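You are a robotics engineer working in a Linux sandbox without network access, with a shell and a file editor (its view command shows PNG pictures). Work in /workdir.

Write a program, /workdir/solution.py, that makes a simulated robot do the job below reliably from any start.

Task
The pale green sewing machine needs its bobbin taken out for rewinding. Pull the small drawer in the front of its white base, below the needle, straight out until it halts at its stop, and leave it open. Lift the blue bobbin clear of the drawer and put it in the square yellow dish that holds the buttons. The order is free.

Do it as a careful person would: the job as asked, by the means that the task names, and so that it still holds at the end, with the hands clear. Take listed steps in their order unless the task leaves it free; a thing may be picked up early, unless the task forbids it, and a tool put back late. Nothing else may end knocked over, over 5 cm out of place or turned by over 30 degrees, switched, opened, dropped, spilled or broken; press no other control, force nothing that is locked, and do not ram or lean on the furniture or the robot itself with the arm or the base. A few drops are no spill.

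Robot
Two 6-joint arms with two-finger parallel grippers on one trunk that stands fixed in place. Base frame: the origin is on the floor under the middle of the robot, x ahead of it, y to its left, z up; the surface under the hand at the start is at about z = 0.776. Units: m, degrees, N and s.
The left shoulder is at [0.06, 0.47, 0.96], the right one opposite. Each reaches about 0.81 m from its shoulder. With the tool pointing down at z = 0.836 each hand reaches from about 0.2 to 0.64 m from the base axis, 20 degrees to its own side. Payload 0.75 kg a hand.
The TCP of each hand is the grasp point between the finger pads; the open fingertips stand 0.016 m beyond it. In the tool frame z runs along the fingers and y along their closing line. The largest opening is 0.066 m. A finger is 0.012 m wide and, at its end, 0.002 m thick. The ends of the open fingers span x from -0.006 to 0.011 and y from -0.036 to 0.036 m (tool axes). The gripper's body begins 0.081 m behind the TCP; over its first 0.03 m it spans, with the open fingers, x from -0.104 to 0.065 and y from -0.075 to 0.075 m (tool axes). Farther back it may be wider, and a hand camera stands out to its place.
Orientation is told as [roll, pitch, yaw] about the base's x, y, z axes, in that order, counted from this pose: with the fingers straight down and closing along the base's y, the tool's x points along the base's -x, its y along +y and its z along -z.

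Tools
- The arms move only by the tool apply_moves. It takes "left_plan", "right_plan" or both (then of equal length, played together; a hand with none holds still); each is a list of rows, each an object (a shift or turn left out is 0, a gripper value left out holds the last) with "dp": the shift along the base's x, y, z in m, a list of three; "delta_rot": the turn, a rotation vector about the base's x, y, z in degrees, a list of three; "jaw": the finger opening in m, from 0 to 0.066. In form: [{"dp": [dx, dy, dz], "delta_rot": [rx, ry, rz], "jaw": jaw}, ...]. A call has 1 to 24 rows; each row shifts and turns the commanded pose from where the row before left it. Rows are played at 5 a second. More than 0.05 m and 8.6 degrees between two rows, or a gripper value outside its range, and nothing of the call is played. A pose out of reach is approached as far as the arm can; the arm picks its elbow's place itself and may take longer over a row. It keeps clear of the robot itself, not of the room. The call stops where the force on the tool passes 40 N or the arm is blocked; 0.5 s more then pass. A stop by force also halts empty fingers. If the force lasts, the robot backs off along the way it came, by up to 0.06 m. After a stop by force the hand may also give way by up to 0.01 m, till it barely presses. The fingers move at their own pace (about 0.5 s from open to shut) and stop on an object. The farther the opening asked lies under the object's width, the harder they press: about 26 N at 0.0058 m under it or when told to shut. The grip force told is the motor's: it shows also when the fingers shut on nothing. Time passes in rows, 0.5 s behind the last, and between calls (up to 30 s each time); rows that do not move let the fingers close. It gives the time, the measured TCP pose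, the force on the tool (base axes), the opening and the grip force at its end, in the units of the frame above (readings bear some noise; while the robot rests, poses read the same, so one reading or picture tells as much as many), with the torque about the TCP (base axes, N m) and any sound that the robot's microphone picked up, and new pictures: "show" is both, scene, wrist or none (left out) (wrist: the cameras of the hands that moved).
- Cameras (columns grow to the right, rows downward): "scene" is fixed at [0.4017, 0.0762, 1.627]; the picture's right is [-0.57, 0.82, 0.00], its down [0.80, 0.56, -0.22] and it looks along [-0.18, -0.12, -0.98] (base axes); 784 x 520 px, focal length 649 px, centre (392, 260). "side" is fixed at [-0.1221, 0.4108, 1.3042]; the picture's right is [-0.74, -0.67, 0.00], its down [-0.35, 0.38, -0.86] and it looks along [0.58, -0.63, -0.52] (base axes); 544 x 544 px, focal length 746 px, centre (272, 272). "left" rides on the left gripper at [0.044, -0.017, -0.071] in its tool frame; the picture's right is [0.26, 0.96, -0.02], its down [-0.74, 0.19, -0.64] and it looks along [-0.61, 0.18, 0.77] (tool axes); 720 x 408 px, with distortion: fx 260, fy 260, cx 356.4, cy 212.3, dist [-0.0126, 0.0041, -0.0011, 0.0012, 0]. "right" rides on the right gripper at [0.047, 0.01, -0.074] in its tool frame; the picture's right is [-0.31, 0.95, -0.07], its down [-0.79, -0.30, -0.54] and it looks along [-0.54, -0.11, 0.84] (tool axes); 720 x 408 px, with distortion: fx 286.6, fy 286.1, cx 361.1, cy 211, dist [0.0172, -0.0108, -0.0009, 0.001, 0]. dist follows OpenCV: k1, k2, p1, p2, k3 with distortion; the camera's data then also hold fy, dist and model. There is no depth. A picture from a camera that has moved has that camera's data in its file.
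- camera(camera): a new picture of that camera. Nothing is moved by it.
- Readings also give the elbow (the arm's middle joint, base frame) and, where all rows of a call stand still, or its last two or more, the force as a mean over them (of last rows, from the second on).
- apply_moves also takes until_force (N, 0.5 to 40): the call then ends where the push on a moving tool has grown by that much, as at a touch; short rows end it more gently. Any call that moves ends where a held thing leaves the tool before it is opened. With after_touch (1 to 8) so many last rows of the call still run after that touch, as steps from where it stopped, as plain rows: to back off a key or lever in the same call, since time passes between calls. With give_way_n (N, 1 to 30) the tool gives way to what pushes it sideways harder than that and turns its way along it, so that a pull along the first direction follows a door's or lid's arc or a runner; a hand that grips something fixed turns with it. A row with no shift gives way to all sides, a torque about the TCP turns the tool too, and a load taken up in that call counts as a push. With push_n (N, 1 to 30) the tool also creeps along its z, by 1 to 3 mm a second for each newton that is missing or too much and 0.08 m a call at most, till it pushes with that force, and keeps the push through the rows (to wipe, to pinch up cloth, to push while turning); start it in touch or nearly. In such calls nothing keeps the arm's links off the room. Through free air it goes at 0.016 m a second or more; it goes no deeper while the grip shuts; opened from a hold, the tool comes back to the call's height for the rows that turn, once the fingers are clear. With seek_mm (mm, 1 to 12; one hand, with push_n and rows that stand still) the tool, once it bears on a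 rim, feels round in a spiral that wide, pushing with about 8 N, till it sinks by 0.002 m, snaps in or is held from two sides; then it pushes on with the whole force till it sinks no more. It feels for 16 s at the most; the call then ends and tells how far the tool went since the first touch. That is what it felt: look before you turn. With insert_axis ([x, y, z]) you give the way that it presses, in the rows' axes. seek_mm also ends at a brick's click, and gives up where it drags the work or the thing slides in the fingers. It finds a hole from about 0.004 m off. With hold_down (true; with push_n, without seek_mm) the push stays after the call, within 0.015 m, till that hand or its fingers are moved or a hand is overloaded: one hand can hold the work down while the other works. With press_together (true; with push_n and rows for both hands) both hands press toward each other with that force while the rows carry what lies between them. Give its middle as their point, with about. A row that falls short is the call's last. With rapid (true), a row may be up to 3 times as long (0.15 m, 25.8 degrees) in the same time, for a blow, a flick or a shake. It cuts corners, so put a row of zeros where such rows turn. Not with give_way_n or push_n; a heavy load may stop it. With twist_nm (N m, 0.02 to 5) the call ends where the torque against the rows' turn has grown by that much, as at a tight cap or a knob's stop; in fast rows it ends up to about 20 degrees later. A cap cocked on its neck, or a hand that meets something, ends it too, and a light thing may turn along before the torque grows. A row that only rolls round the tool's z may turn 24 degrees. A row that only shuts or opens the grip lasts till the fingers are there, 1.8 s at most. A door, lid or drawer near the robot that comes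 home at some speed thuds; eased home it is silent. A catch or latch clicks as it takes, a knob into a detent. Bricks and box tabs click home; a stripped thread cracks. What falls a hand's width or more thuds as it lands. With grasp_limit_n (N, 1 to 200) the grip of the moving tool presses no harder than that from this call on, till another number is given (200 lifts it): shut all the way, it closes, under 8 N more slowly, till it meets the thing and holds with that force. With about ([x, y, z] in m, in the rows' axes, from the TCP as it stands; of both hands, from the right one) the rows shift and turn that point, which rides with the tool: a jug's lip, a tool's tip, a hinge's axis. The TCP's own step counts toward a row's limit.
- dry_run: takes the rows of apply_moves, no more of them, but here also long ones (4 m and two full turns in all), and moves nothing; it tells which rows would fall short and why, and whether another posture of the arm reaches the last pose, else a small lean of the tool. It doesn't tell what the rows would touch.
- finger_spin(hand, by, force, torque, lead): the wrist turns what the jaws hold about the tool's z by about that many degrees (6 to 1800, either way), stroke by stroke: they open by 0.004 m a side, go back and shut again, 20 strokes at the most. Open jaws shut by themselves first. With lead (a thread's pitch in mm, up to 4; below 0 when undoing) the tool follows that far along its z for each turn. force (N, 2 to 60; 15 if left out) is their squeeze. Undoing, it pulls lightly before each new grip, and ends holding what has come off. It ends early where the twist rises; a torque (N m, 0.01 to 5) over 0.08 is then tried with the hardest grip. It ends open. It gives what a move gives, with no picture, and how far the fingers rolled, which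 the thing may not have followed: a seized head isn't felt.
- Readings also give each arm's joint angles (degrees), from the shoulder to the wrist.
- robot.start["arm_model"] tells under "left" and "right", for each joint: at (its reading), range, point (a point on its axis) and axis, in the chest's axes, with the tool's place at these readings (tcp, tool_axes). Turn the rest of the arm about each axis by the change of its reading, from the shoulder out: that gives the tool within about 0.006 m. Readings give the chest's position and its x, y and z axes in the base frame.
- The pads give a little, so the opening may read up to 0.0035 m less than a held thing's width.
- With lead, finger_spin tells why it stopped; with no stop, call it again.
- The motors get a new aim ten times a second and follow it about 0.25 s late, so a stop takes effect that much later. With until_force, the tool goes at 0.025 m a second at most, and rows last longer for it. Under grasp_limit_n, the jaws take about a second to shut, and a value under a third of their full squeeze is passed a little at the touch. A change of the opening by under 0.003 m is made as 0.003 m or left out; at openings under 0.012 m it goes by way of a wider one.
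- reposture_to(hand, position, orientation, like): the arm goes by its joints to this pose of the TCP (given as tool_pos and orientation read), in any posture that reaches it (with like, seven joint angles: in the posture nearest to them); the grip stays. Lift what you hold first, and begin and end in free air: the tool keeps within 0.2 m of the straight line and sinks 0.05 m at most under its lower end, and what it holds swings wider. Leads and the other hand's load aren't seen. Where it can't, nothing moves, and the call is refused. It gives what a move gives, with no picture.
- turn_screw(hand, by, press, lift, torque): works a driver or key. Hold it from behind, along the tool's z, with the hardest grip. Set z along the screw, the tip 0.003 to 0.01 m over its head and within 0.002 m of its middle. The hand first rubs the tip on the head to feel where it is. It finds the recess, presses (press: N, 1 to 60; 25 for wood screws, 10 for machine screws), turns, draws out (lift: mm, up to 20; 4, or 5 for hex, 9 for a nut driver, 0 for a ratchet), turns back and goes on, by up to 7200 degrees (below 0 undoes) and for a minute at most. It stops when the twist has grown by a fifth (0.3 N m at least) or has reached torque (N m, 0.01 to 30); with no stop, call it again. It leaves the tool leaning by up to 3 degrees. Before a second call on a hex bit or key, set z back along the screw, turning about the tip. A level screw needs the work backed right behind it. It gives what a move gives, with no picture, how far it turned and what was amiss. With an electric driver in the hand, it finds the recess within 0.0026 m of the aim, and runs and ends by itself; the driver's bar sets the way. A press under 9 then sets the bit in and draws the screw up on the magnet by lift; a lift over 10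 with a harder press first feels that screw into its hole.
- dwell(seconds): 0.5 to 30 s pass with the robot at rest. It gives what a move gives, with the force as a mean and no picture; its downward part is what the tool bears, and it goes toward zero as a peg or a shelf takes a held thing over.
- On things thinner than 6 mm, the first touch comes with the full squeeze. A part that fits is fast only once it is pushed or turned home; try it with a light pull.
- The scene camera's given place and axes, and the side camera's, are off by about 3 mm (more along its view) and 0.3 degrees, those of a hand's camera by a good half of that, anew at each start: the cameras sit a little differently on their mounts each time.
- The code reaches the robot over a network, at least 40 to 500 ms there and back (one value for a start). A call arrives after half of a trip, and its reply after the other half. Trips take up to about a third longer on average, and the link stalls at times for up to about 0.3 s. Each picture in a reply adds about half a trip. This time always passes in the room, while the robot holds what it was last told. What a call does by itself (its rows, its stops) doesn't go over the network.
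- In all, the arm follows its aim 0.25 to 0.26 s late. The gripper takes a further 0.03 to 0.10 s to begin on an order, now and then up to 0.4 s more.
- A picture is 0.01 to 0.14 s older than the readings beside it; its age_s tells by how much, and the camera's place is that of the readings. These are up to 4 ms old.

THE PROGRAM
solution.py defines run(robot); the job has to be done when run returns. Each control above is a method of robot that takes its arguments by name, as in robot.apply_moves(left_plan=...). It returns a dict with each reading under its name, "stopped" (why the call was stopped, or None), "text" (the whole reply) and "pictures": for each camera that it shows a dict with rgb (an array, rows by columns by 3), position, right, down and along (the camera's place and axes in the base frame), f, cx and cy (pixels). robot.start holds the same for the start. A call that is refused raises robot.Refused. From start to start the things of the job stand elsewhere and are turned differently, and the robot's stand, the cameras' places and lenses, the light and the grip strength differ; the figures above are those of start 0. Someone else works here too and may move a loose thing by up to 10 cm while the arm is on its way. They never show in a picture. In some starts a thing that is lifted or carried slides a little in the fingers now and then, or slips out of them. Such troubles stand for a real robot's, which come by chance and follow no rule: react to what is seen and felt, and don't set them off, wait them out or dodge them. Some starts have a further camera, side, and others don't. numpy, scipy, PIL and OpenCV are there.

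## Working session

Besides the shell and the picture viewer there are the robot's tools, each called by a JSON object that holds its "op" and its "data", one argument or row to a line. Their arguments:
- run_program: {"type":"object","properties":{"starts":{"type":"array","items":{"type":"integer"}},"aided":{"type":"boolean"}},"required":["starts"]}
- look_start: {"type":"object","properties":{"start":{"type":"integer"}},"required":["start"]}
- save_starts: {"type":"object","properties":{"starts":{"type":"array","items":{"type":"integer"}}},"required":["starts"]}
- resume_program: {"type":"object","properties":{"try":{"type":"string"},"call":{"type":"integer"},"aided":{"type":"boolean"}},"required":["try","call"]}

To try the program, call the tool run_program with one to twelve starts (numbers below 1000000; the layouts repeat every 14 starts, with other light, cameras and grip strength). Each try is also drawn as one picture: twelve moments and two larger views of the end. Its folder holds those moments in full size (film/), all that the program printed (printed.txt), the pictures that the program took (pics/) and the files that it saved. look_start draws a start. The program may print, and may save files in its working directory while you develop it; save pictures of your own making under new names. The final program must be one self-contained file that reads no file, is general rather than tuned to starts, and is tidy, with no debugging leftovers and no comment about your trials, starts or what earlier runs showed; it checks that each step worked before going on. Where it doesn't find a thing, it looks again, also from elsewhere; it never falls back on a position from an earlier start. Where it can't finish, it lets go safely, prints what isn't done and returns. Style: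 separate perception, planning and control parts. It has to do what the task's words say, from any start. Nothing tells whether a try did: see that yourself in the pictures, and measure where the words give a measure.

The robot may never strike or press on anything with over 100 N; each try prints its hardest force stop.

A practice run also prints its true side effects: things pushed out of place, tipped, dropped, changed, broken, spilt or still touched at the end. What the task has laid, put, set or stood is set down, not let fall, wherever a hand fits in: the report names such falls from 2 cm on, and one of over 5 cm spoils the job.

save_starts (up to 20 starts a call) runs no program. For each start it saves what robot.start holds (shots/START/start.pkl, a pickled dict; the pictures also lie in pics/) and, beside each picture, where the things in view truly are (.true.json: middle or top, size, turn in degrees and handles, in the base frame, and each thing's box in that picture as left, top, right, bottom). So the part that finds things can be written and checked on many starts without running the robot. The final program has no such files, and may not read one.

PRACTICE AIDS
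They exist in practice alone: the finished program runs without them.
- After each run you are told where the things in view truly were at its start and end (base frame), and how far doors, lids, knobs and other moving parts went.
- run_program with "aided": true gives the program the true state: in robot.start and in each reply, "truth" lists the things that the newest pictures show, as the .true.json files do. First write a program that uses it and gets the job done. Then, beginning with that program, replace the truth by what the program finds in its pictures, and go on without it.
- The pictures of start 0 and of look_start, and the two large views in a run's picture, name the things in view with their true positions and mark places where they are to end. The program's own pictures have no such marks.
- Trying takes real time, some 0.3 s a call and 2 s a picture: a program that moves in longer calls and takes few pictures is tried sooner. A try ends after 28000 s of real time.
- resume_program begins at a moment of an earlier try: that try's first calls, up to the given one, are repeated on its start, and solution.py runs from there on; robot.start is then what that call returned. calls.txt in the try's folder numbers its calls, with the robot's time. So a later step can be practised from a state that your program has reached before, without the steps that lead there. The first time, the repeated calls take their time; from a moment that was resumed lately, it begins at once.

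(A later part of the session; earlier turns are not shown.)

{"op": "run_program", "data": {
  "starts": [0,3,4,5,7,8,11,13],
  "aided": true
}}

```text
start 0: the program ran to its end; ended at 700 s after 292 calls; force stops 0; side effects: none; picture: runs/011_start0/film.png
truly, at the start (base frame, m): sewing machine bobbin drawer middle [0.47, 0.084, 0.795], slid to 0.0 (shut 0.0, open 0.055); fitted bobbin middle [0.478, 0.096, 0.796], turned 30.0 degrees; button saucer top [0.369, -0.096, 0.779], turned 180.0 degrees; sewing machine start button middle [0.489, -0.16, 0.876], slid to -0.0 (shut 0.0, open 0.003); sewing machine power switch middle [0.482, -0.215, 0.872], turned to -0.0 degrees (shut 0.0, open 36.0); sewing machine bobbin winder middle [0.559, -0.175, 1.053], slid to 0.0 (shut 0.0, open 0.02); sewing button middle [0.344, -0.119, 0.782], turned 180.0 degrees; button saucer middle [0.369, -0.096, 0.786], turned 180.0 degrees; sewing button middle [0.344, -0.069, 0.782], turned 180.0 degrees; sewing button middle [0.394, -0.122, 0.782], turned 180.0 degrees; sewing machine middle [0.547, -0.04, 0.918], turned -90.0 degrees; sewing button middle [0.395, -0.072, 0.782], turned 180.0 degrees; sewing machine needle bar middle [0.541, 0.084, 0.893], slid to -0.0 (shut 0.0, open 0.012); sewing machine hand wheel middle [0.553, -0.259, 0.986], turned to 0.0 degrees (shut 0.0, open 360.0); sewing machine presser foot middle [0.562, 0.127, 0.892], slid to 0.0 (shut 0.0, open 0.012); denim patch middle [0.436, 0.322, 0.777], its own corners [[0.515, 0.258, 0.778], [0.498, 0.395, 0.777], [0.361, 0.383, 0.777], [0.378, 0.247, 0.778]], 100% lying open
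truly, at the end (base frame, m): sewing machine bobbin drawer middle [0.418, 0.084, 0.795], slid to 0.0516 (shut 0.0, open 0.055); fitted bobbin middle [0.37, -0.096, 0.786], turned -5.0 degrees; button saucer top [0.37, -0.095, 0.779], turned 180.0 degrees; thread spool middle [0.393, -0.351, 0.791], turned 90.0 degrees; empty bobbin middle [0.413, -0.411, 0.781], turned 90.0 degrees; denim patch middle [0.436, 0.322, 0.777], its own corners [[0.515, 0.258, 0.778], [0.498, 0.395, 0.777], [0.361, 0.383, 0.777], [0.378, 0.247, 0.778]], 100% lying open; sewing machine hand wheel middle [0.552, -0.259, 0.986], turned to 0.0 degrees (shut 0.0, open 360.0); sewing machine power switch middle [0.482, -0.215, 0.872], turned to -0.0 degrees (shut 0.0, open 36.0); water distiller start button middle [0.42, -0.776, 0.879], slid to -0.0 (shut 0.0, open 0.003); sewing machine bobbin winder middle [0.559, -0.175, 1.053], slid to 0.0 (shut 0.0, open 0.02); sewing machine presser foot middle [0.562, 0.127, 0.892], slid to 0.0 (shut 0.0, open 0.012); sewing machine start button middle [0.489, -0.16, 0.876], slid to -0.0 (shut 0.0, open 0.003); sewing machine needle bar middle [0.541, 0.084, 0.893], slid to -0.0 (shut 0.0, open 0.012); sewing button middle [0.345, -0.119, 0.782], turned 180.0 degrees; sewing button middle [0.395, -0.122, 0.782], turned 180.0 degrees
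truly, parts that move: sewing machine bobbin drawer slides from 0 (shut) to 55 (open) mm: 0 at the start, 0 to 55 on the way, 51.6 at the end; sewing machine start button slides from 0 (shut) to 3 (open) mm: -0 at the start, -0 to -0 on the way, -0 at the end; sewing machine power switch turns from 0 (shut) to 36 (open) degrees: -0 at the start, -0 to -0 on the way, -0 at the end; sewing machine bobbin winder slides from 0 (shut) to 20 (open) mm: 0 at the start, 0 to 0 on the way, 0 at the end; sewing machine needle bar slides from 0 (shut) to 12 (open) mm: -0 at the start, -0 to -0 on the way, -0 at the end; sewing machine hand wheel turns from 0 (shut) to 360 (open) degrees: 0 at the start, 0 to 0 on the way, 0 at the end; sewing machine presser foot slides from 0 (shut) to 12 (open) mm: 0 at the start, 0 to 0 on the way, 0 at the end; water distiller start button slides from 0 (shut) to 3 (open) mm: -0 at the start, -0 to -0 on the way, -0 at the end
Setback: the fingers missed the bobbin
Setback: the drawer has slid back from its stop
Setback: the drawer is short of its stop
Setback: the fingers missed the bobbin
Setback: the fingers missed the bobbin
Setback: the drawer has slid back from its stop
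Setback: the drawer is short of its stop
Setback: the drawer has slid back from its stop
Setback: the drawer is short of its stop
Done: the drawer is open to its stop and the bobbin lies in the dish.

start 3: the program ran to its end; ended at 570 s after 279 calls; force stops 0; side effects: none; picture: runs/011_start3/film.png
truly, at the start (base frame, m): sewing machine bobbin drawer middle [0.549, 0.527, 0.807], slid to 0.0 (shut 0.0, open 0.055); fitted bobbin middle [0.568, 0.535, 0.808], turned 158.0 degrees; button saucer top [0.455, 0.433, 0.79], turned -2.0 degrees; sewing button middle [0.431, 0.46, 0.793], turned -2.0 degrees; sewing button middle [0.429, 0.41, 0.793], turned -2.0 degrees; thread spool middle [0.447, 0.097, 0.801], turned 166.0 degrees; button saucer middle [0.455, 0.433, 0.797], turned -2.0 degrees; empty bobbin middle [0.464, 0.036, 0.793], turned 87.0 degrees; sewing button middle [0.48, 0.456, 0.793], turned -2.0 degrees; sewing button middle [0.479, 0.406, 0.793], turned -2.0 degrees; sewing machine needle bar middle [0.62, 0.523, 0.904], slid to -0.0 (shut 0.0, open 0.012); sewing machine start button middle [0.554, 0.282, 0.887], slid to -0.0 (shut 0.0, open 0.003); sewing machine middle [0.619, 0.398, 0.929], turned -93.0 degrees; sewing machine presser foot middle [0.643, 0.564, 0.904], slid to 0.0 (shut 0.0, open 0.012); sewing machine power switch middle [0.544, 0.227, 0.884], turned to -0.0 degrees (shut 0.0, open 36.0); sewing machine hand wheel middle [0.612, 0.179, 0.997], turned to 0.0 degrees (shut 0.0, open 360.0)
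truly, at the end (base frame, m): sewing machine bobbin drawer middle [0.494, 0.53, 0.807], slid to 0.055 (shut 0.0, open 0.055); fitted bobbin middle [0.513, 0.543, 0.808], turned 177.0 degrees; button saucer top [0.455, 0.433, 0.79], turned -2.0 degrees; water distiller start button middle [0.449, -0.329, 0.89], slid to -0.0 (shut 0.0, open 0.003); empty bobbin middle [0.464, 0.036, 0.793], turned 87.0 degrees; distilled water jug middle [0.497, -0.394, 0.941], turned 107.0 degrees; thread spool middle [0.447, 0.097, 0.801], turned 166.0 degrees; sewing button middle [0.431, 0.46, 0.793], turned -2.0 degrees
truly, parts that move: sewing machine bobbin drawer slides from 0 (shut) to 55 (open) mm: 0 at the start, 0 to 55 on the way, 55 at the end; sewing machine needle bar slides from 0 (shut) to 12 (open) mm: -0 at the start, -0 to -0 on the way, -0 at the end; sewing machine start button slides from 0 (shut) to 3 (open) mm: -0 at the start, -0 to -0 on the way, -0 at the end; sewing machine presser foot slides from 0 (shut) to 12 (open) mm: 0 at the start, 0 to 0 on the way, 0 at the end; sewing machine power switch turns from 0 (shut) to 36 (open) degrees: -0 at the start, -0 to -0 on the way, -0 at the end; sewing machine hand wheel turns from 0 (shut) to 360 (open) degrees: 0 at the start, 0 to 0 on the way, 0 at the end; water distiller start button slides from 0 (shut) to 3 (open) mm: -0 at the start, -0 to -0 on the way, -0 at the end; sewing machine bobbin winder slides from 0 (shut) to 20 (open) mm: 0 at the start, 0 to 0 on the way, 0 at the end
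Setback: the fingers missed the bobbin
Setback: the fingers missed the bobbin
Setback: the fingers missed the bobbin
Setback: the fingers missed the bobbin
Setback: the fingers missed the bobbin
Setback: the fingers missed the bobbin
Setback: the fingers missed the bobbin
Setback: the fingers missed the bobbin
Setback: the fingers missed the bobbin
Setback: the fingers missed the bobbin
Setback: the fingers missed the bobbin
Setback: the fingers missed the bobbin
Setback: the fingers missed the bobbin
Setback: the fingers missed the bobbin
Not done: the bobbin is not in the dish.

start 4: the program ran to its end; ended at 291 s after 121 calls; force stops 0; side effects: none; picture: runs/011_start4/film.png
truly, at the start (base frame, m): sewing machine bobbin drawer middle [0.471, 0.005, 0.801], slid to 0.0 (shut 0.0, open 0.055); fitted bobbin middle [0.47, 0.009, 0.802], turned 177.0 degrees; button saucer top [0.338, -0.102, 0.785], turned -57.0 degrees; sewing machine start button middle [0.464, -0.241, 0.881], slid to -0.0 (shut 0.0, open 0.003); sewing machine middle [0.534, -0.127, 0.923], turned -96.0 degrees; sewing button middle [0.329, -0.138, 0.788], turned -57.0 degrees; sewing machine bobbin winder middle [0.532, -0.263, 1.059], slid to 0.0 (shut 0.0, open 0.02); button saucer middle [0.338, -0.102, 0.792], turned -57.0 degrees; sewing button middle [0.372, -0.11, 0.788], turned -57.0 degrees; sewing button middle [0.303, -0.093, 0.788], turned -57.0 degrees; sewing button middle [0.346, -0.066, 0.788], turned -57.0 degrees; sewing machine needle bar middle [0.541, -0.003, 0.898], slid to -0.0 (shut 0.0, open 0.012); sewing machine power switch middle [0.451, -0.295, 0.878], turned to -0.0 degrees (shut 0.0, open 36.0); sewing machine presser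 foot middle [0.566, 0.037, 0.898], slid to 0.0 (shut 0.0, open 0.012); sewing machine hand wheel middle [0.516, -0.346, 0.991], turned to 0.0 degrees (shut 0.0, open 360.0); denim patch middle [0.462, 0.244, 0.783], its own corners [[0.533, 0.173, 0.784], [0.532, 0.311, 0.783], [0.394, 0.313, 0.783], [0.396, 0.176, 0.784]], 100% lying open
truly, at the end (base frame, m): sewing machine bobbin drawer middle [0.419, 0.01, 0.801], slid to 0.0515 (shut 0.0, open 0.055); fitted bobbin middle [0.339, -0.106, 0.791], turned 105.0 degrees; button saucer top [0.338, -0.102, 0.785], turned -57.0 degrees; thread spool middle [0.348, -0.42, 0.803], turned 84.0 degrees; empty bobbin middle [0.362, -0.482, 0.787], turned 84.0 degrees; sewing machine hand wheel middle [0.516, -0.346, 0.991], turned to 0.0 degrees (shut 0.0, open 360.0); denim patch middle [0.462, 0.244, 0.783], its own corners [[0.533, 0.173, 0.784], [0.532, 0.311, 0.783], [0.394, 0.313, 0.783], [0.396, 0.176, 0.784]], 100% lying open; sewing machine power switch middle [0.451, -0.295, 0.878], turned to -0.0 degrees (shut 0.0, open 36.0); sewing machine bobbin winder middle [0.532, -0.263, 1.059], slid to 0.0 (shut 0.0, open 0.02); water distiller start button middle [0.33, -0.845, 0.884], slid to -0.0 (shut 0.0, open 0.003); sewing machine start button middle [0.464, -0.241, 0.881], slid to -0.0 (shut 0.0, open 0.003); handkerchief middle [0.515, 0.45, 0.782], its own corners [[0.595, 0.331, 0.784], [0.634, 0.524, 0.782], [0.44, 0.564, 0.784], [0.401, 0.371, 0.784]], 100% lying open; sewing machine presser foot middle [0.566, 0.037, 0.898], slid to 0.0 (shut 0.0, open 0.012); sewing machine needle bar middle [0.541, -0.003, 0.898], slid to -0.0 (shut 0.0, open 0.012); distilled water jug middle [0.376, -0.913, 0.927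], turned 104.0 degrees; sewing button middle [0.346, -0.066, 0.788], turned -57.0 degrees
truly, parts that move: sewing machine bobbin drawer slides from 0 (shut) to 55 (open) mm: 0 at the start, 0 to 55 on the way, 51.5 at the end; sewing machine start button slides from 0 (shut) to 3 (open) mm: -0 at the start, -0 to -0 on the way, -0 at the end; sewing machine bobbin winder slides from 0 (shut) to 20 (open) mm: 0 at the start, 0 to 0 on the way, 0 at the end; sewing machine needle bar slides from 0 (shut) to 12 (open) mm: -0 at the start, -0 to -0 on the way, -0 at the end; sewing machine power switch turns from 0 (shut) to 36 (open) degrees: -0 at the start, -0 to -0 on the way, -0 at the end; sewing machine presser foot slides from 0 (shut) to 12 (open) mm: 0 at the start, 0 to 0 on the way, 0 at the end; sewing machine hand wheel turns from 0 (shut) to 360 (open) degrees: 0 at the start, 0 to 0 on the way, 0 at the end; water distiller start button slides from 0 (shut) to 3 (open) mm: -0 at the start, -0 to -0 on the way, -0 at the end
Setback: the drawer has slid back from its stop
Setback: the drawer is short of its stop
Done: the drawer is open to its stop and the bobbin lies in the dish.

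start 5: the program ran to its end; ended at 434 s after 181 calls; force stops 0; side effects: none; picture: runs/011_start5/film.png
truly, at the start (base frame, m): sewing machine bobbin drawer middle [0.472, 0.058, 0.792], slid to 0.0 (shut 0.0, open 0.055); fitted bobbin middle [0.481, 0.071, 0.793], turned 6.0 degrees; button saucer top [0.35, -0.195, 0.776], turned 163.0 degrees; sewing machine bobbin winder middle [0.539, -0.208, 1.05], slid to 0.0 (shut 0.0, open 0.02); sewing machine needle bar middle [0.543, 0.052, 0.889], slid to -0.0 (shut 0.0, open 0.012); sewing machine start button middle [0.471, -0.188, 0.872], slid to -0.0 (shut 0.0, open 0.003); sewing machine presser foot middle [0.568, 0.092, 0.889], slid to 0.0 (shut 0.0, open 0.012); sewing button middle [0.333, -0.161, 0.779], turned 163.0 degrees; sewing machine power switch middle [0.459, -0.242, 0.869], turned to -0.0 degrees (shut 0.0, open 36.0); sewing button middle [0.318, -0.211, 0.779], turned 163.0 degrees; button saucer middle [0.35, -0.195, 0.783], turned 163.0 degrees; sewing machine middle [0.538, -0.073, 0.914], turned -95.0 degrees; sewing button middle [0.384, -0.179, 0.779], turned 163.0 degrees; sewing machine hand wheel middle [0.525, -0.291, 0.982], turned to 0.0 degrees (shut 0.0, open 360.0); sewing button middle [0.367, -0.229, 0.779], turned 163.0 degrees; denim patch middle [0.459, 0.297, 0.774], its own corners [[0.532, 0.227, 0.775], [0.527, 0.365, 0.774], [0.39, 0.365, 0.774], [0.395, 0.228, 0.775]], 100% lying open
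truly, at the end (base frame, m): sewing machine bobbin drawer middle [0.418, 0.063, 0.792], slid to 0.0546 (shut 0.0, open 0.055); fitted bobbin middle [0.353, -0.196, 0.782], turned -11.0 degrees; button saucer top [0.351, -0.194, 0.776], turned 163.0 degrees; thread spool middle [0.358, -0.369, 0.794], turned 85.0 degrees; empty bobbin middle [0.373, -0.43, 0.778], turned 85.0 degrees; sewing machine hand wheel middle [0.525, -0.291, 0.982], turned to 0.0 degrees (shut 0.0, open 360.0); denim patch middle [0.459, 0.297, 0.774], its own corners [[0.532, 0.227, 0.775], [0.527, 0.365, 0.774], [0.39, 0.365, 0.774], [0.395, 0.228, 0.775]], 100% lying open; sewing machine power switch middle [0.459, -0.242, 0.869], turned to -0.0 degrees (shut 0.0, open 36.0); water distiller start button middle [0.349, -0.795, 0.875], slid to -0.0 (shut 0.0, open 0.003); sewing machine bobbin winder middle [0.539, -0.208, 1.05], slid to 0.0 (shut 0.0, open 0.02); sewing button middle [0.369, -0.228, 0.779], turned 163.0 degrees; sewing button middle [0.319, -0.211, 0.779], turned 163.0 degrees; sewing machine start button middle [0.471, -0.188, 0.872], slid to -0.0 (shut 0.0, open 0.003); handkerchief middle [0.508, 0.504, 0.773], its own corners [[0.59, 0.386, 0.775], [0.626, 0.581, 0.773], [0.431, 0.617, 0.775], [0.395, 0.423, 0.775]], 100% lying open; button saucer middle [0.351, -0.194, 0.783], turned 163.0 degrees; sewing machine presser foot middle [0.568, 0.092, 0.889], slid to 0.0 (shut 0.0, open 0.012)
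truly, parts that move: sewing machine bobbin drawer slides from 0 (shut) to 55 (open) mm: 0 at the start, 0 to 55 on the way, 54.6 at the end; sewing machine bobbin winder slides from 0 (shut) to 20 (open) mm: 0 at the start, 0 to 0 on the way, 0 at the end; sewing machine needle bar slides from 0 (shut) to 12 (open) mm: -0 at the start, -0 to -0 on the way, -0 at the end; sewing machine start button slides from 0 (shut) to 3 (open) mm: -0 at the start, -0 to -0 on the way, -0 at the end; sewing machine presser foot slides from 0 (shut) to 12 (open) mm: 0 at the start, 0 to 0 on the way, 0 at the end; sewing machine power switch turns from 0 (shut) to 36 (open) degrees: -0 at the start, -0 to -0 on the way, -0 at the end; sewing machine hand wheel turns from 0 (shut) to 360 (open) degrees: 0 at the start, 0 to 0 on the way, 0 at the end; water distiller start button slides from 0 (shut) to 3 (open) mm: -0 at the start, -0 to -0 on the way, -0 at the end
Setback: the drawer has slid back from its stop
Setback: the drawer is short of its stop
Done: the drawer is open to its stop and the bobbin lies in the dish.

start 7: the program ran to its end; ended at 1823 s after 679 calls; force stops 0; side effects: under bobbin tipped; work spool was pushed out of place; picture: runs/011_start7/film.png
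truly, at the start (base frame, m): sewing machine bobbin drawer middle [0.496, 0.08, 0.8], slid to 0.0 (shut 0.0, open 0.055); fitted bobbin middle [0.509, 0.07, 0.801], turned -39.0 degrees; button saucer top [0.41, -0.177, 0.784], turned 6.0 degrees; sewing button middle [0.384, -0.155, 0.786], turned 6.0 degrees; sewing button middle [0.388, -0.202, 0.786], turned 6.0 degrees; button saucer middle [0.41, -0.177, 0.791], turned 6.0 degrees; sewing button middle [0.431, -0.152, 0.786], turned 6.0 degrees; sewing machine start button middle [0.531, -0.163, 0.88], slid to -0.0 (shut 0.0, open 0.003); sewing button middle [0.436, -0.199, 0.786], turned 6.0 degrees; sewing machine power switch middle [0.528, -0.218, 0.877], turned to -0.0 degrees (shut 0.0, open 36.0); sewing machine bobbin winder middle [0.602, -0.172, 1.058], slid to 0.0 (shut 0.0, open 0.02); sewing machine middle [0.581, -0.039, 0.922], turned -86.0 degrees; sewing machine hand wheel middle [0.601, -0.257, 0.99], turned to 0.0 degrees (shut 0.0, open 360.0); thread spool middle [0.448, -0.359, 0.804], turned 94.0 degrees; sewing machine needle bar middle [0.567, 0.085, 0.897], slid to -0.0 (shut 0.0, open 0.012); sewing machine presser foot middle [0.584, 0.129, 0.897], slid to 0.0 (shut 0.0, open 0.012)
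truly, at the end (base frame, m): sewing machine bobbin drawer middle [0.441, 0.077, 0.8], slid to 0.055 (shut 0.0, open 0.055); fitted bobbin middle [0.415, -0.174, 0.794], turned 71.0 degrees; button saucer top [0.412, -0.175, 0.784], turned 6.0 degrees; denim patch middle [0.446, 0.315, 0.782], its own corners [[0.529, 0.257, 0.783], [0.503, 0.392, 0.782], [0.367, 0.371, 0.782], [0.393, 0.236, 0.783]], 100% lying open; empty bobbin middle [0.473, -0.417, 0.786], turned 94.0 degrees; handkerchief middle [0.462, 0.527, 0.781], its own corners [[0.562, 0.423, 0.782], [0.567, 0.62, 0.781], [0.369, 0.626, 0.783], [0.364, 0.429, 0.783]], 100% lying open; sewing machine hand wheel middle [0.601, -0.257, 0.99], turned to -0.0 degrees (shut 0.0, open 360.0); sewing machine power switch middle [0.528, -0.218, 0.877], turned to -0.0 degrees (shut 0.0, open 36.0); sewing button middle [0.39, -0.2, 0.786], turned 6.0 degrees; thread spool middle [0.582, -0.426, 0.804], turned 100.0 degrees; sewing button middle [0.438, -0.198, 0.786], turned 6.0 degrees; button saucer middle [0.412, -0.175, 0.791], turned 6.0 degrees; sewing machine presser foot middle [0.584, 0.129, 0.897], slid to 0.0 (shut 0.0, open 0.012); sewing button middle [0.386, -0.153, 0.786], turned 6.0 degrees; sewing machine start button middle [0.531, -0.163, 0.88], slid to -0.0 (shut 0.0, open 0.003); sewing machine bobbin winder middle [0.602, -0.172, 1.058], slid to 0.0 (shut 0.0, open 0.02)
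truly, parts that move: sewing machine bobbin drawer slides from 0 (shut) to 55 (open) mm: 0 at the start, 0 to 55 on the way, 55 at the end; sewing machine start button slides from 0 (shut) to 3 (open) mm: -0 at the start, -0 to -0 on the way, -0 at the end; sewing machine power switch turns from 0 (shut) to 36 (open) degrees: -0 at the start, -0 to -0 on the way, -0 at the end; sewing machine bobbin winder slides from 0 (shut) to 20 (open) mm: 0 at the start, 0 to 0 on the way, 0 at the end; sewing machine hand wheel turns from 0 (shut) to 360 (open) degrees: 0 at the start, 0 to 0 on the way, -0 at the end; sewing machine needle bar slides from 0 (shut) to 12 (open) mm: -0 at the start, -0 to -0 on the way, -0 at the end; sewing machine presser foot slides from 0 (shut) to 12 (open) mm: 0 at the start, 0 to 0 on the way, 0 at the end; water distiller start button slides from 0 (shut) to 3 (open) mm: -0 at the start, -0 to -0 on the way, -0 at the end
Setback: stopped in row 9 (right hand): the held thing left the tool; the commanded pose is now the measured one
Setback: the bobbin was not found
Setback: the hand was held up
Setback: the hand was held up
Setback: the hand was held up
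Setback: the hand was held up
Setback: the hand was held up
Setback: the hand was held up
Setback: the bobbin was not found
Setback: the bobbin was not found
Setback: the bobbin was not found
Setback: the bobbin was not found
Setback: the bobbin was not found
Setback: the bobbin was not found
Not done: the bobbin is not in the dish.

start 8: the program ran to its end; ended at 146 s after 69 calls; force stops 0; side effects: none; picture: runs/011_start8/film.png
truly, at the start (base frame, m): sewing machine bobbin drawer middle [0.507, 0.084, 0.792], slid to 0.0 (shut 0.0, open 0.055); fitted bobbin middle [0.528, 0.093, 0.793], turned 126.0 degrees; button saucer top [0.43, -0.138, 0.776], turned -176.0 degrees; sewing machine start button middle [0.543, -0.159, 0.872], slid to -0.0 (shut 0.0, open 0.003); sewing machine power switch middle [0.54, -0.215, 0.869], turned to -0.0 degrees (shut 0.0, open 36.0); sewing button middle [0.408, -0.163, 0.778], turned -176.0 degrees; sewing button middle [0.404, -0.114, 0.778], turned -176.0 degrees; button saucer middle [0.43, -0.138, 0.782], turned -176.0 degrees; sewing button middle [0.456, -0.162, 0.778], turned -176.0 degrees; sewing button middle [0.454, -0.113, 0.778], turned -176.0 degrees; sewing machine bobbin winder middle [0.614, -0.169, 1.049], slid to 0.0 (shut 0.0, open 0.02); sewing machine hand wheel middle [0.613, -0.253, 0.982], turned to 0.0 degrees (shut 0.0, open 360.0); sewing machine middle [0.592, -0.035, 0.914], turned -86.0 degrees; thread spool middle [0.46, -0.356, 0.793], turned 94.0 degrees; sewing machine needle bar middle [0.578, 0.088, 0.889], slid to -0.0 (shut 0.0, open 0.012); sewing machine presser foot middle [0.596, 0.132, 0.889], slid to 0.0 (shut 0.0, open 0.012)
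truly, at the end (base frame, m): sewing machine bobbin drawer middle [0.452, 0.08, 0.792], slid to 0.055 (shut 0.0, open 0.055); fitted bobbin middle [0.431, -0.138, 0.782], turned 36.0 degrees; button saucer top [0.431, -0.139, 0.776], turned -176.0 degrees; thread spool middle [0.46, -0.356, 0.793], turned 94.0 degrees; denim patch middle [0.458, 0.318, 0.774], its own corners [[0.54, 0.26, 0.775], [0.514, 0.396, 0.774], [0.379, 0.374, 0.774], [0.404, 0.24, 0.775]], 100% lying open; empty bobbin middle [0.484, -0.414, 0.778], turned 94.0 degrees; handkerchief middle [0.474, 0.53, 0.773], its own corners [[0.573, 0.426, 0.774], [0.579, 0.624, 0.773], [0.38, 0.63, 0.774], [0.375, 0.433, 0.775]], 100% lying open; sewing machine hand wheel middle [0.613, -0.253, 0.982], turned to 0.0 degrees (shut 0.0, open 360.0); sewing machine power switch middle [0.54, -0.215, 0.869], turned to -0.0 degrees (shut 0.0, open 36.0); sewing button middle [0.408, -0.164, 0.778], turned -176.0 degrees; sewing machine presser foot middle [0.596, 0.132, 0.889], slid to 0.0 (shut 0.0, open 0.012); sewing machine start button middle [0.543, -0.159, 0.872], slid to -0.0 (shut 0.0, open 0.003); sewing machine needle bar middle [0.578, 0.088, 0.889], slid to -0.0 (shut 0.0, open 0.012); water distiller start button middle [0.515, -0.778, 0.875], slid to -0.0 (shut 0.0, open 0.003); sewing button middle [0.457, -0.163, 0.778], turned -176.0 degrees; sewing machine bobbin winder middle [0.614, -0.169, 1.049], slid to 0.0 (shut 0.0, open 0.02)
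truly, parts that move: sewing machine bobbin drawer slides from 0 (shut) to 55 (open) mm: 0 at the start, 0 to 55 on the way, 55 at the end; sewing machine start button slides from 0 (shut) to 3 (open) mm: -0 at the start, -0 to -0 on the way, -0 at the end; sewing machine power switch turns from 0 (shut) to 36 (open) degrees: -0 at the start, -0 to -0 on the way, -0 at the end; sewing machine bobbin winder slides from 0 (shut) to 20 (open) mm: 0 at the start, 0 to 0 on the way, 0 at the end; sewing machine hand wheel turns from 0 (shut) to 360 (open) degrees: 0 at the start, 0 to 0 on the way, 0 at the end; sewing machine needle bar slides from 0 (shut) to 12 (open) mm: -0 at the start, -0 to -0 on the way, -0 at the end; sewing machine presser foot slides from 0 (shut) to 12 (open) mm: 0 at the start, 0 to 0 on the way, 0 at the end; water distiller start button slides from 0 (shut) to 3 (open) mm: -0 at the start, -0 to -0 on the way, -0 at the end
Done: the drawer is open to its stop and the bobbin lies in the dish.

start 11: the program ran to its end; ended at 157 s after 71 calls; force stops 0; side effects: none; picture: runs/011_start11/film.png
truly, at the start (base frame, m): sewing machine bobbin drawer middle [0.462, 0.1, 0.803], slid to 0.0 (shut 0.0, open 0.055); button saucer top [0.345, -0.064, 0.786], turned 111.0 degrees; sewing machine start button middle [0.486, -0.145, 0.883], slid to -0.0 (shut 0.0, open 0.003); sewing machine needle bar middle [0.533, 0.101, 0.9], slid to -0.0 (shut 0.0, open 0.012); sewing machine presser foot middle [0.553, 0.144, 0.9], slid to 0.0 (shut 0.0, open 0.012); sewing machine power switch middle [0.48, -0.2, 0.88], turned to -0.0 degrees (shut 0.0, open 36.0); sewing button middle [0.329, -0.098, 0.789], turned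 111.0 degrees; button saucer middle [0.345, -0.064, 0.793], turned 111.0 degrees; sewing button middle [0.377, -0.08, 0.789], turned 111.0 degrees; sewing button middle [0.313, -0.049, 0.789], turned 111.0 degrees; sewing button middle [0.361, -0.031, 0.789], turned 111.0 degrees; sewing machine bobbin winder middle [0.557, -0.158, 1.061], slid to 0.0 (shut 0.0, open 0.02); sewing machine middle [0.541, -0.023, 0.925], turned -89.0 degrees; sewing machine hand wheel middle [0.552, -0.242, 0.993], turned to 0.0 degrees (shut 0.0, open 360.0); denim patch middle [0.423, 0.336, 0.785], its own corners [[0.503, 0.274, 0.786], [0.483, 0.411, 0.785], [0.347, 0.396, 0.785], [0.366, 0.26, 0.786]], 100% lying open; thread spool middle [0.394, -0.337, 0.797], turned 91.0 degrees
truly, at the end (base frame, m): sewing machine bobbin drawer middle [0.407, 0.098, 0.803], slid to 0.055 (shut 0.0, open 0.055); fitted bobbin middle [0.346, -0.067, 0.793], turned -167.0 degrees; button saucer top [0.343, -0.065, 0.786], turned 111.0 degrees; thread spool middle [0.394, -0.337, 0.797], turned 91.0 degrees; empty bobbin middle [0.415, -0.397, 0.789], turned 91.0 degrees; denim patch middle [0.423, 0.336, 0.785], its own corners [[0.503, 0.274, 0.786], [0.483, 0.411, 0.785], [0.347, 0.396, 0.785], [0.366, 0.26, 0.786]], 100% lying open; sewing machine hand wheel middle [0.552, -0.242, 0.993], turned to 0.0 degrees (shut 0.0, open 360.0); sewing machine power switch middle [0.48, -0.2, 0.88], turned to -0.0 degrees (shut 0.0, open 36.0); handkerchief middle [0.449, 0.547, 0.784], its own corners [[0.544, 0.439, 0.786], [0.558, 0.636, 0.784], [0.36, 0.651, 0.786], [0.346, 0.454, 0.786]], 100% lying open; sewing machine bobbin winder middle [0.557, -0.158, 1.061], slid to 0.0 (shut 0.0, open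 0.02); sewing machine start button middle [0.486, -0.145, 0.883], slid to -0.0 (shut 0.0, open 0.003); sewing machine presser foot middle [0.553, 0.144, 0.9], slid to 0.0 (shut 0.0, open 0.012); water distiller start button middle [0.43, -0.761, 0.886], slid to -0.0 (shut 0.0, open 0.003); sewing machine needle bar middle [0.533, 0.101, 0.9], slid to -0.0 (shut 0.0, open 0.012); sewing button middle [0.328, -0.098, 0.789], turned 111.0 degrees; sewing button middle [0.376, -0.081, 0.789], turned 111.0 degrees
truly, parts that move: sewing machine bobbin drawer slides from 0 (shut) to 55 (open) mm: 0 at the start, 0 to 55 on the way, 55 at the end; sewing machine start button slides from 0 (shut) to 3 (open) mm: -0 at the start, -0 to -0 on the way, -0 at the end; sewing machine needle bar slides from 0 (shut) to 12 (open) mm: -0 at the start, -0 to -0 on the way, -0 at the end; sewing machine presser foot slides from 0 (shut) to 12 (open) mm: 0 at the start, 0 to 0 on the way, 0 at the end; sewing machine power switch turns from 0 (shut) to 36 (open) degrees: -0 at the start, -0 to -0 on the way, -0 at the end; sewing machine bobbin winder slides from 0 (shut) to 20 (open) mm: 0 at the start, 0 to 0 on the way, 0 at the end; sewing machine hand wheel turns from 0 (shut) to 360 (open) degrees: 0 at the start, 0 to 0 on the way, 0 at the end; water distiller start button slides from 0 (shut) to 3 (open) mm: -0 at the start, -0 to -0 on the way, -0 at the end
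Done: the drawer is open to its stop and the bobbin lies in the dish.

start 13: the program ran to its end; ended at 304 s after 149 calls; force stops 0; side effects: none; picture: runs/011_start13/film.png
truly, at the start (base frame, m): sewing machine bobbin drawer middle [0.499, -0.026, 0.799], slid to 0.0 (shut 0.0, open 0.055); button saucer top [0.405, -0.208, 0.782], turned -50.0 degrees; sewing machine start button middle [0.545, -0.268, 0.879], slid to -0.0 (shut 0.0, open 0.003); sewing button middle [0.368, -0.203, 0.785], turned -50.0 degrees; sewing button middle [0.4, -0.245, 0.785], turned -50.0 degrees; sewing machine bobbin winder middle [0.616, -0.275, 1.057], slid to 0.0 (shut 0.0, open 0.02); button saucer middle [0.405, -0.208, 0.789], turned -50.0 degrees; sewing button middle [0.409, -0.171, 0.785], turned -50.0 degrees; sewing machine power switch middle [0.543, -0.323, 0.876], turned to -0.0 degrees (shut 0.0, open 36.0); sewing button middle [0.44, -0.212, 0.785], turned -50.0 degrees; sewing machine middle [0.589, -0.142, 0.921], turned -84.0 degrees; sewing machine presser foot middle [0.586, 0.026, 0.896], slid to 0.0 (shut 0.0, open 0.012); sewing machine hand wheel middle [0.618, -0.359, 0.989], turned to 0.0 degrees (shut 0.0, open 360.0); denim patch middle [0.44, 0.206, 0.781], its own corners [[0.525, 0.151, 0.782], [0.494, 0.286, 0.781], [0.359, 0.259, 0.781], [0.39, 0.125, 0.782]], 100% lying open; sewing machine needle bar middle [0.57, -0.019, 0.896], slid to -0.0 (shut 0.0, open 0.012); thread spool middle [0.47, -0.467, 0.802], turned 96.0 degrees
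truly, at the end (base frame, m): sewing machine bobbin drawer middle [0.447, -0.032, 0.799], slid to 0.0528 (shut 0.0, open 0.055); fitted bobbin middle [0.405, -0.208, 0.789], turned 95.0 degrees; button saucer top [0.406, -0.207, 0.782], turned -50.0 degrees; denim patch middle [0.44, 0.206, 0.781], its own corners [[0.525, 0.151, 0.782], [0.494, 0.286, 0.781], [0.359, 0.259, 0.781], [0.39, 0.125, 0.782]], 100% lying open; thread spool middle [0.47, -0.467, 0.802], turned 96.0 degrees; empty bobbin middle [0.496, -0.525, 0.785], turned 96.0 degrees; handkerchief middle [0.448, 0.418, 0.78], its own corners [[0.551, 0.319, 0.781], [0.549, 0.516, 0.78], [0.35, 0.514, 0.782], [0.353, 0.317, 0.782]], 100% lying open; sewing machine power switch middle [0.543, -0.323, 0.876], turned to -0.0 degrees (shut 0.0, open 36.0); sewing machine hand wheel middle [0.618, -0.359, 0.989], turned to -0.0 degrees (shut 0.0, open 360.0); sewing machine presser foot middle [0.586, 0.026, 0.896], slid to 0.0 (shut 0.0, open 0.012); sewing machine needle bar middle [0.57, -0.019, 0.896], slid to -0.0 (shut 0.0, open 0.012); sewing machine start button middle [0.545, -0.268, 0.879], slid to -0.0 (shut 0.0, open 0.003); sewing button middle [0.401, -0.244, 0.785], turned -50.0 degrees; sewing machine bobbin winder middle [0.616, -0.275, 1.057], slid to 0.0 (shut 0.0, open 0.02)
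truly, parts that move: sewing machine bobbin drawer slides from 0 (shut) to 55 (open) mm: 0 at the start, 0 to 55 on the way, 52.8 at the end; sewing machine start button slides from 0 (shut) to 3 (open) mm: -0 at the start, -0 to -0 on the way, -0 at the end; sewing machine bobbin winder slides from 0 (shut) to 20 (open) mm: 0 at the start, 0 to 0 on the way, 0 at the end; sewing machine power switch turns from 0 (shut) to 36 (open) degrees: -0 at the start, -0 to -0 on the way, -0 at the end; sewing machine presser foot slides from 0 (shut) to 12 (open) mm: 0 at the start, 0 to 0 on the way, 0 at the end; sewing machine hand wheel turns from 0 (shut) to 360 (open) degrees: 0 at the start, 0 to 0 on the way, -0 at the end; sewing machine needle bar slides from 0 (shut) to 12 (open) mm: -0 at the start, -0 to -0 on the way, -0 at the end
Setback: the drawer has slid back from its stop
Setback: the drawer is short of its stop
Done: the drawer is open to its stop and the bobbin lies in the dish.
```

```bash
cd /workdir; cut -c1-150 runs/011_start4/log.txt | grep -v "handle_grip\|^ *[0-9]* picture" | sed -n 1,200p
```

```text
  0 machine ('(455.9 5.8 783.4)', 'err', '(3.5 -0.3 2.4 0.0 0.0 0.0)')
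  0 == survey
  1   urge (-51.1 0.0 0.0) ->  (13.1 -18.6 6.2)
  3   urge (-40.6 0.0 0.0) ->  (10.8 15.8 4.6)
  6 machine ('(456.3 4.9 783.8)', 'err', '(3.9 -1.2 2.8 0.0 0.0 -0.0)')
  8 dish ('(-101.8 -119.7 0.3)', '(-101.8 -119.7 3.8)', 'c1.00') TRUE (-102.4 -119.5 11.0) tilt 0
  8 dish None TRUE (-102.4 -119.5 11.0) tilt 0
  8 == open_drawer
  8 bobbin_grip L h8 p30 r0 jaw 30.2 merit -2.2
  8 bobbin_grip R h8 p30 r0 jaw 30.2 merit -2.7
  9   go l (-82.0 7.8 111.4) h-0 p-0 r-15 miss (-1.3 -0.1 -3.0) jaw 66.0 
 10 bearings True q 1.00 ext 0.0 TRUE 0.0 jump (3.9 -4.8 5.3) (-2.3 0.8 2.4)
  File "solution.py", line 2007, in g
    try: after(r,*a,**k)
         ~~~~~^^^^^^^^^^
TypeError: <lambda>() got an unexpected keyword argument 'by_its_bar'

  File "solution.py", line 2007, in g
    try: after(r,*a,**k)
         ~~~~~^^^^^^^^^^
TypeError: <lambda>() got an unexpected keyword argument 'by_its_bar'

 11   go l (-37.1 0.0 67.4) h-0 p30 r0 miss (-0.7 -1.2 -0.8) jaw 61.9 
 12 bearings True q 0.92 ext 0.0 TRUE 0.0 jump (-0.4 -3.6 -0.5) (-0.5 0.3 -0.7)
 13   go l (-25.1 0.0 40.4) h-0 p30 r0 miss (1.1 0.0 -0.1) jaw 61.9 
 14 bearings True q 0.87 ext 0.0 TRUE 0.0 jump (0.1 0.3 0.0) (-0.0 -0.0 0.1)
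 15   go l (-17.1 0.0 22.4) h-0 p30 r0 miss (1.2 0.3 -0.6) jaw 61.9 
 16   go l (-17.1 0.0 22.4) h-0 p30 r0 miss (-0.6 -0.1 -1.1) jaw 61.9 
 17   shut () -> 44.2 33.2 (-18.0 -0.4 21.4)
 18   go l (-68.9 -0.4 21.4) h0 p30 r0 miss (0.2 0.1 0.1) jaw 44.2 contact
 19   urge (-2.0 0.0 0.0) -> (-71.4 -0.6 21.4) (11.2 -21.0 -5.0)
 20   urge (-2.0 0.0 0.0) -> (-72.4 -0.5 21.5) (11.7 -21.9 -5.2)
 21   urge (-2.0 0.0 0.0) -> (-72.4 -0.5 21.5) (12.1 -21.5 -5.4)
 22   urge (-2.0 0.0 0.0) -> (-72.4 -0.4 21.6) (16.3 -25.5 -6.2)
 24   open_by (0.012,) -> 56.2 0.1 (-72.4 -0.6 21.6)
 25   go l (-78.4 -0.6 46.6) h0 p30 r-0 miss (-1.2 1.9 -3.3) jaw 56.2 contact
 26   go l (-79.5 1.3 72.6) h0 p30 r0 miss (-0.3 -1.0 -2.6) jaw 56.2 contact
 27   go l (-94.9 0.4 70.0) h0 p29 r1 miss (-0.6 0.6 -2.6) jaw 66.0 
 29   go l (-69.7 13.8 79.6) h15 p-10 r-30 miss (-1.5 0.6 -1.2) jaw 66.0 
 30   go l (-54.7 13.8 79.6) h15 p-10 r-30 miss (0.9 0.5 0.2) jaw 66.0 
 31 bearings True q 1.00 ext 55.1 TRUE 55.0 jump (2.3 3.0 -1.5) (0.8 -0.4 1.0)
 31 == fetch_bobbin
 32   go l (-54.7 13.8 79.6) h15 p-10 r-30 miss (0.6 0.3 0.4) jaw 66.0 
 33 bearings True q 0.98 ext 55.1 TRUE 55.0 jump (-0.0 0.3 -0.0) (0.1 0.1 0.1)
 33 bobbin (-37.6 5.0 21.0) up c0.73 TRUE (-37.1 5.0 21.0) tilt 0
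 33 bobbin_grip L h180 p-10 r0 jaw 26.2 merit -6.1
 33 bobbin_grip R h-172 p-10 r-8 jaw 26.2 merit -10.5
 33 bobbin_grip L h180 p-10 r0 jaw 26.2 merit -6.1
 34   go l (-94.1 14.4 80.0) h15 p-10 r-30 miss (-1.1 -0.5 0.4) jaw 26.0 
 37   go l (-35.6 5.0 67.1) h180 p-10 r0 miss (-0.7 -1.0 -2.1) jaw 26.0 
 38 bearings True q 0.91 ext 55.2 TRUE 55.0 jump (0.6 -2.8 -0.0) (-0.7 -0.2 -1.0)
 38 bobbin (-36.8 4.7 21.0) up c0.90 TRUE (-37.1 5.0 21.0) tilt 0
 39   go l (-34.8 4.7 46.1) h180 p-10 r0 miss (-0.6 0.2 -0.7) jaw 26.0 
 40 bearings True q 0.84 ext 55.3 TRUE 55.0 jump (0.3 0.3 -0.0) (-0.0 0.0 0.0)
 40 bobbin (-36.0 5.1 21.0) up c0.70 TRUE (-37.1 5.0 21.0) tilt 0
 41   go l (-34.0 5.1 34.1) h180 p-10 r0 miss (-0.1 -0.5 0.1) jaw 26.0 
 42 bearings True q 0.80 ext 55.3 TRUE 55.0 jump (0.0 -0.1 -0.2) (-0.0 -0.2 0.1)
 42 bobbin (-36.3 4.9 21.0) up c0.50 TRUE (-37.1 5.0 21.0) tilt 0
 43   go l (-34.3 4.9 22.1) h180 p-10 r0 miss (1.3 0.1 -0.6) jaw 26.0 contact
 45   shut (7,) -> 19.0 9.1 (-31.7 6.0 21.7)
 45 bite 6.7
 46   shut () -> 18.5 30.1 (-31.7 5.9 21.6)
 47   go l (-31.7 5.9 35.6) h-180 p-10 r-0 miss (-0.8 -0.1 -5.6) jaw 18.5 contact
 48   go l (-31.7 5.9 46.4) h-180 p-10 r-0 miss (-0.8 0.2 -5.9) jaw 18.5 
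 48 == deliver_bobbin
 49   go l (-32.5 -18.9 65.5) h180 p-10 r-0 miss (-0.8 -1.0 -0.6) jaw 18.5 
 53   go l (-100.4 -123.9 48.2) h110 p-17 r-4 miss (-0.9 -1.2 -3.0) jaw 18.5 
 54 dish ('(-99.6 -120.0 2.5)', '(-99.6 -120.0 6.0)', 'c0.33') TRUE (-102.4 -119.5 11.0) tilt 0
 55   go l (-99.1 -124.1 37.0) h110 p-17 r-4 miss (-0.7 1.7 -2.4) jaw 18.5 
 56   go l (-99.1 -124.1 19.0) h110 p-17 r-4 miss (-0.7 1.7 -3.3) jaw 18.5 contact
 57   urge (-0.0 -0.0 -2.5) -> (-100.3 -122.2 13.0) (-11.5 23.1 3.0)
 58   urge (-0.0 -0.0 -2.5) -> (-99.3 -123.5 13.2) (-1.6 4.4 3.1)
 59   urge (-0.0 -0.0 -2.5) -> (-98.5 -124.4 13.2) (-4.8 10.4 6.7)
 62   open_by (0.007,) -> 25.5 0.1 (-99.2 -124.5 14.3)
 63   go l (-99.2 -124.5 57.6) h110 p-17 r-4 miss (-0.1 0.3 -3.4) jaw 25.5 contact
 63 == fetch_bobbin
 64   go l (-92.9 -110.8 74.0) h105 p-40 r0 miss (0.6 -1.0 1.8) jaw 65.5 
 65 bearings True q 1.00 ext 55.1 TRUE 52.9 jump (-3.3 0.1 0.1) (-0.2 -0.3 0.6)
 65 dish ('(-104.6 -121.0 3.3)', '(-116.2 -103.5 6.8)', 'c0.75') TRUE (-102.4 -119.5 11.0) tilt 0
 65 bobbin (-103.2 -124.5 9.3) up c0.96 TRUE (-101.0 -123.4 10.0) tilt 0
 65 == finish
 66   go l (-21.5 18.4 86.1) h105 p-50 r0 miss (2.5 -0.7 2.9) jaw 65.5 
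 67 bearings True q 0.78 ext 53.0 TRUE 52.9 jump (5.3 3.5 -3.6) (0.8 0.5 0.6)
 67 >> Setback: the drawer has slid back from its stop
 69   open_by (0.007,) -> 65.5 0.0 (-13.8 21.4 85.2)
 70 == open_drawer
 70 bobbin_grip L h165 p-15 r0 jaw 30.2 merit -1.6
 70 bobbin_grip R h8 p30 r0 jaw 30.2 merit -2.7
  File "solution.py", line 2007, in g
    try: after(r,*a,**k)
         ~~~~~^^^^^^^^^^
TypeError: <lambda>() got an unexpected keyword argument 'by_its_bar'

  File "solution.py", line 2007, in g
    try: after(r,*a,**k)
         ~~~~~^^^^^^^^^^
TypeError: <lambda>() got an unexpected keyword argument 'by_its_bar'

 72   go l (-90.1 0.0 67.4) h-0 p30 r0 miss (0.1 -0.1 2.5) jaw 62.4 
 73 bearings True q 0.90 ext 53.1 TRUE 52.9 jump (-1.3 -8.1 0.8) (-0.7 0.9 -1.5)
 74   go l (-78.1 0.0 40.4) h-0 p30 r0 miss (1.1 1.6 1.2) jaw 62.4 
 75   go l (-78.1 0.0 40.4) h-0 p30 r0 miss (-0.1 0.7 -0.6) jaw 62.4 
 76 bearings True q 0.80 ext 53.1 TRUE 52.9 jump (-0.7 0.7 0.1) (-0.2 0.0 0.0)
 77   go l (-70.1 0.0 22.4) h-0 p30 r0 miss (-0.9 1.8 -2.2) jaw 62.4 
 78   go l (-70.1 0.0 22.4) h-0 p30 r0 miss (-0.1 -0.9 -1.0) jaw 62.4 
 79   shut () -> 44.2 32.9 (-69.8 -0.2 21.4)
 80   urge (-2.0 0.0 0.0) -> (-69.5 -0.3 21.4) (-1.9 8.2 2.8)
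 81   urge (-2.0 0.0 0.0) -> (-69.5 -0.1 21.3) (3.3 -3.1 2.5)
 83   open_by (0.012,) -> 56.4 0.1 (-69.6 -0.3 21.2)
 84   go l (-75.6 -0.3 46.2) h0 p30 r-0 miss (-1.3 1.2 0.7) jaw 56.4 contact
 85   go l (-76.9 1.0 72.4) h0 p30 r-0 miss (-0.1 -0.4 2.7) jaw 56.4 contact
 86   go l (-92.0 0.5 75.2) h0 p30 r-0 miss (-0.3 0.4 1.3) jaw 66.0 
 88   go l (-69.7 13.8 79.6) h15 p-10 r-30 miss (-1.1 0.9 1.4) jaw 66.0 
 89   go l (-54.7 13.8 79.6) h15 p-10 r-30 miss (0.2 1.4 -0.2) jaw 66.0 
 90 bearings True q 1.00 ext 52.4 TRUE 52.3 jump (4.4 3.0 -2.3) (0.8 -0.7 1.1)
 90 >> Setback: the drawer is short of its stop
 92   open_by (0.007,) -> 66.0 0.0 (-49.8 18.4 77.2)
 93   go l (-49.8 18.4 87.4) h15 p-8 r-29 miss (0.5 0.5 0.4) jaw 66.0 contact
 94 == open_drawer
 94 bobbin_grip L h165 p-15 r0 jaw 30.2 merit -2.2
 94 bobbin_grip R h8 p30 r0 jaw 30.2 merit -2.7
  File "solution.py", line 2007, in g
    try: after(r,*a,**k)
         ~~~~~^^^^^^^^^^
TypeError: <lambda>() got an unexpected keyword argument 'by_its_bar'

  File "solution.py", line 2007, in g
    try: after(r,*a,**k)
         ~~~~~^^^^^^^^^^
TypeError: <lambda>() got an unexpected keyword argument 'by_its_bar'

 95   go l (-65.1 19.7 84.5) h14 p-8 r-29 miss (-0.3 -1.3 1.4) jaw 61.9 
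 97   go l (-89.5 0.0 67.4) h-0 p30 r0 miss (-0.1 0.3 1.7) jaw 61.9 
 98 bearings True q 0.92 ext 52.5 TRUE 52.3 jump (-1.8 -5.9 -0.7) (-0.6 0.7 -1.1)
 99   go l (-77.5 0.0 40.4) h-0 p30 r0 miss (0.3 -2.8 1.1) jaw 61.9 
100   go l (-77.5 0.0 40.4) h-0 p30 r0 miss (1.1 0.6 0.4) jaw 61.9 
101   go l (-77.5 0.0 40.4) h-0 p30 r0 miss (0.3 -1.2 -0.6) jaw 61.9 
102   go l (-77.5 0.0 40.4) h-0 p30 r0 miss (-0.5 -0.1 0.9) jaw 61.9 
103 bearings True q 0.86 ext 52.4 TRUE 52.3 jump (0.4 0.3 -0.1) (0.0 -0.2 -0.0)
104   go l (-69.5 0.0 22.4) h-0 p30 r0 miss (-0.3 -0.0 0.2) jaw 61.9 
105   shut () -> 44.2 32.7 (-69.2 -0.7 22.7)
106   urge (-2.0 0.0 0.0) -> (-69.0 -0.7 22.7) (-2.4 8.0 2.1)
107   urge (-2.0 0.0 0.0) -> (-69.0 -0.7 22.7) (-0.7 7.2 2.9)
109   open_by (0.012,) -> 56.4 0.1 (-69.1 -0.7 22.5)
110   go l (-75.1 -0.7 47.5) h-0 p30 r-0 miss (0.6 -0.3 -0.4) jaw 56.4 contact
111   go l (-74.6 -1.0 72.6) h0 p30 r-0 miss (-0.4 -1.1 0.2) jaw 56.4 contact
112   go l (-89.9 -2.1 72.8) h0 p30 r-1 miss (-0.2 0.1 -0.1) jaw 66.0 
114   go l (-69.7 13.8 79.6) h15 p-10 r-30 miss (-0.5 0.1 -0.2) jaw 66.0 
115   go l (-54.7 13.8 79.6) h15 p-10 r-30 miss (1.1 -0.9 1.8) jaw 66.0 
116 bearings True q 1.00 ext 51.6 TRUE 51.5 jump (3.6 3.3 -1.4) (0.7 -0.5 1.1)
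116 == finish
117   go l (-54.7 13.8 79.6) h15 p-10 r-30 miss (-0.4 -0.4 0.2) jaw 66.0 
118 bearings True q 1.00 ext 51.5 TRUE 51.5 jump (0.0 -0.2 -0.2) (0.0 -0.0 0.0)
119   go l (-55.0 13.2 87.9) h15 p-10 r-30 miss (-0.7 0.9 -2.1) jaw 66.0 contact
120   urge (-109.8 0.0 128.5) -> (-156.3 -3.0 226.3) (8.8 -12.0 -1.0)
121 >> Done: the drawer is open to its stop and the bobbin lies in the dish.
121 cpu 48 [[[-0.1, -2.6, -0.7, -0.4, -0.3, -0.5], [0.1, -0.5, 0.1, 0.5, 0.0, 0.2]], [[-0.2, -2.4, -0.8, -0.2, -0.3, -0.2], [0.2, -0.2, 0.0, 0.2, 0.3,
```

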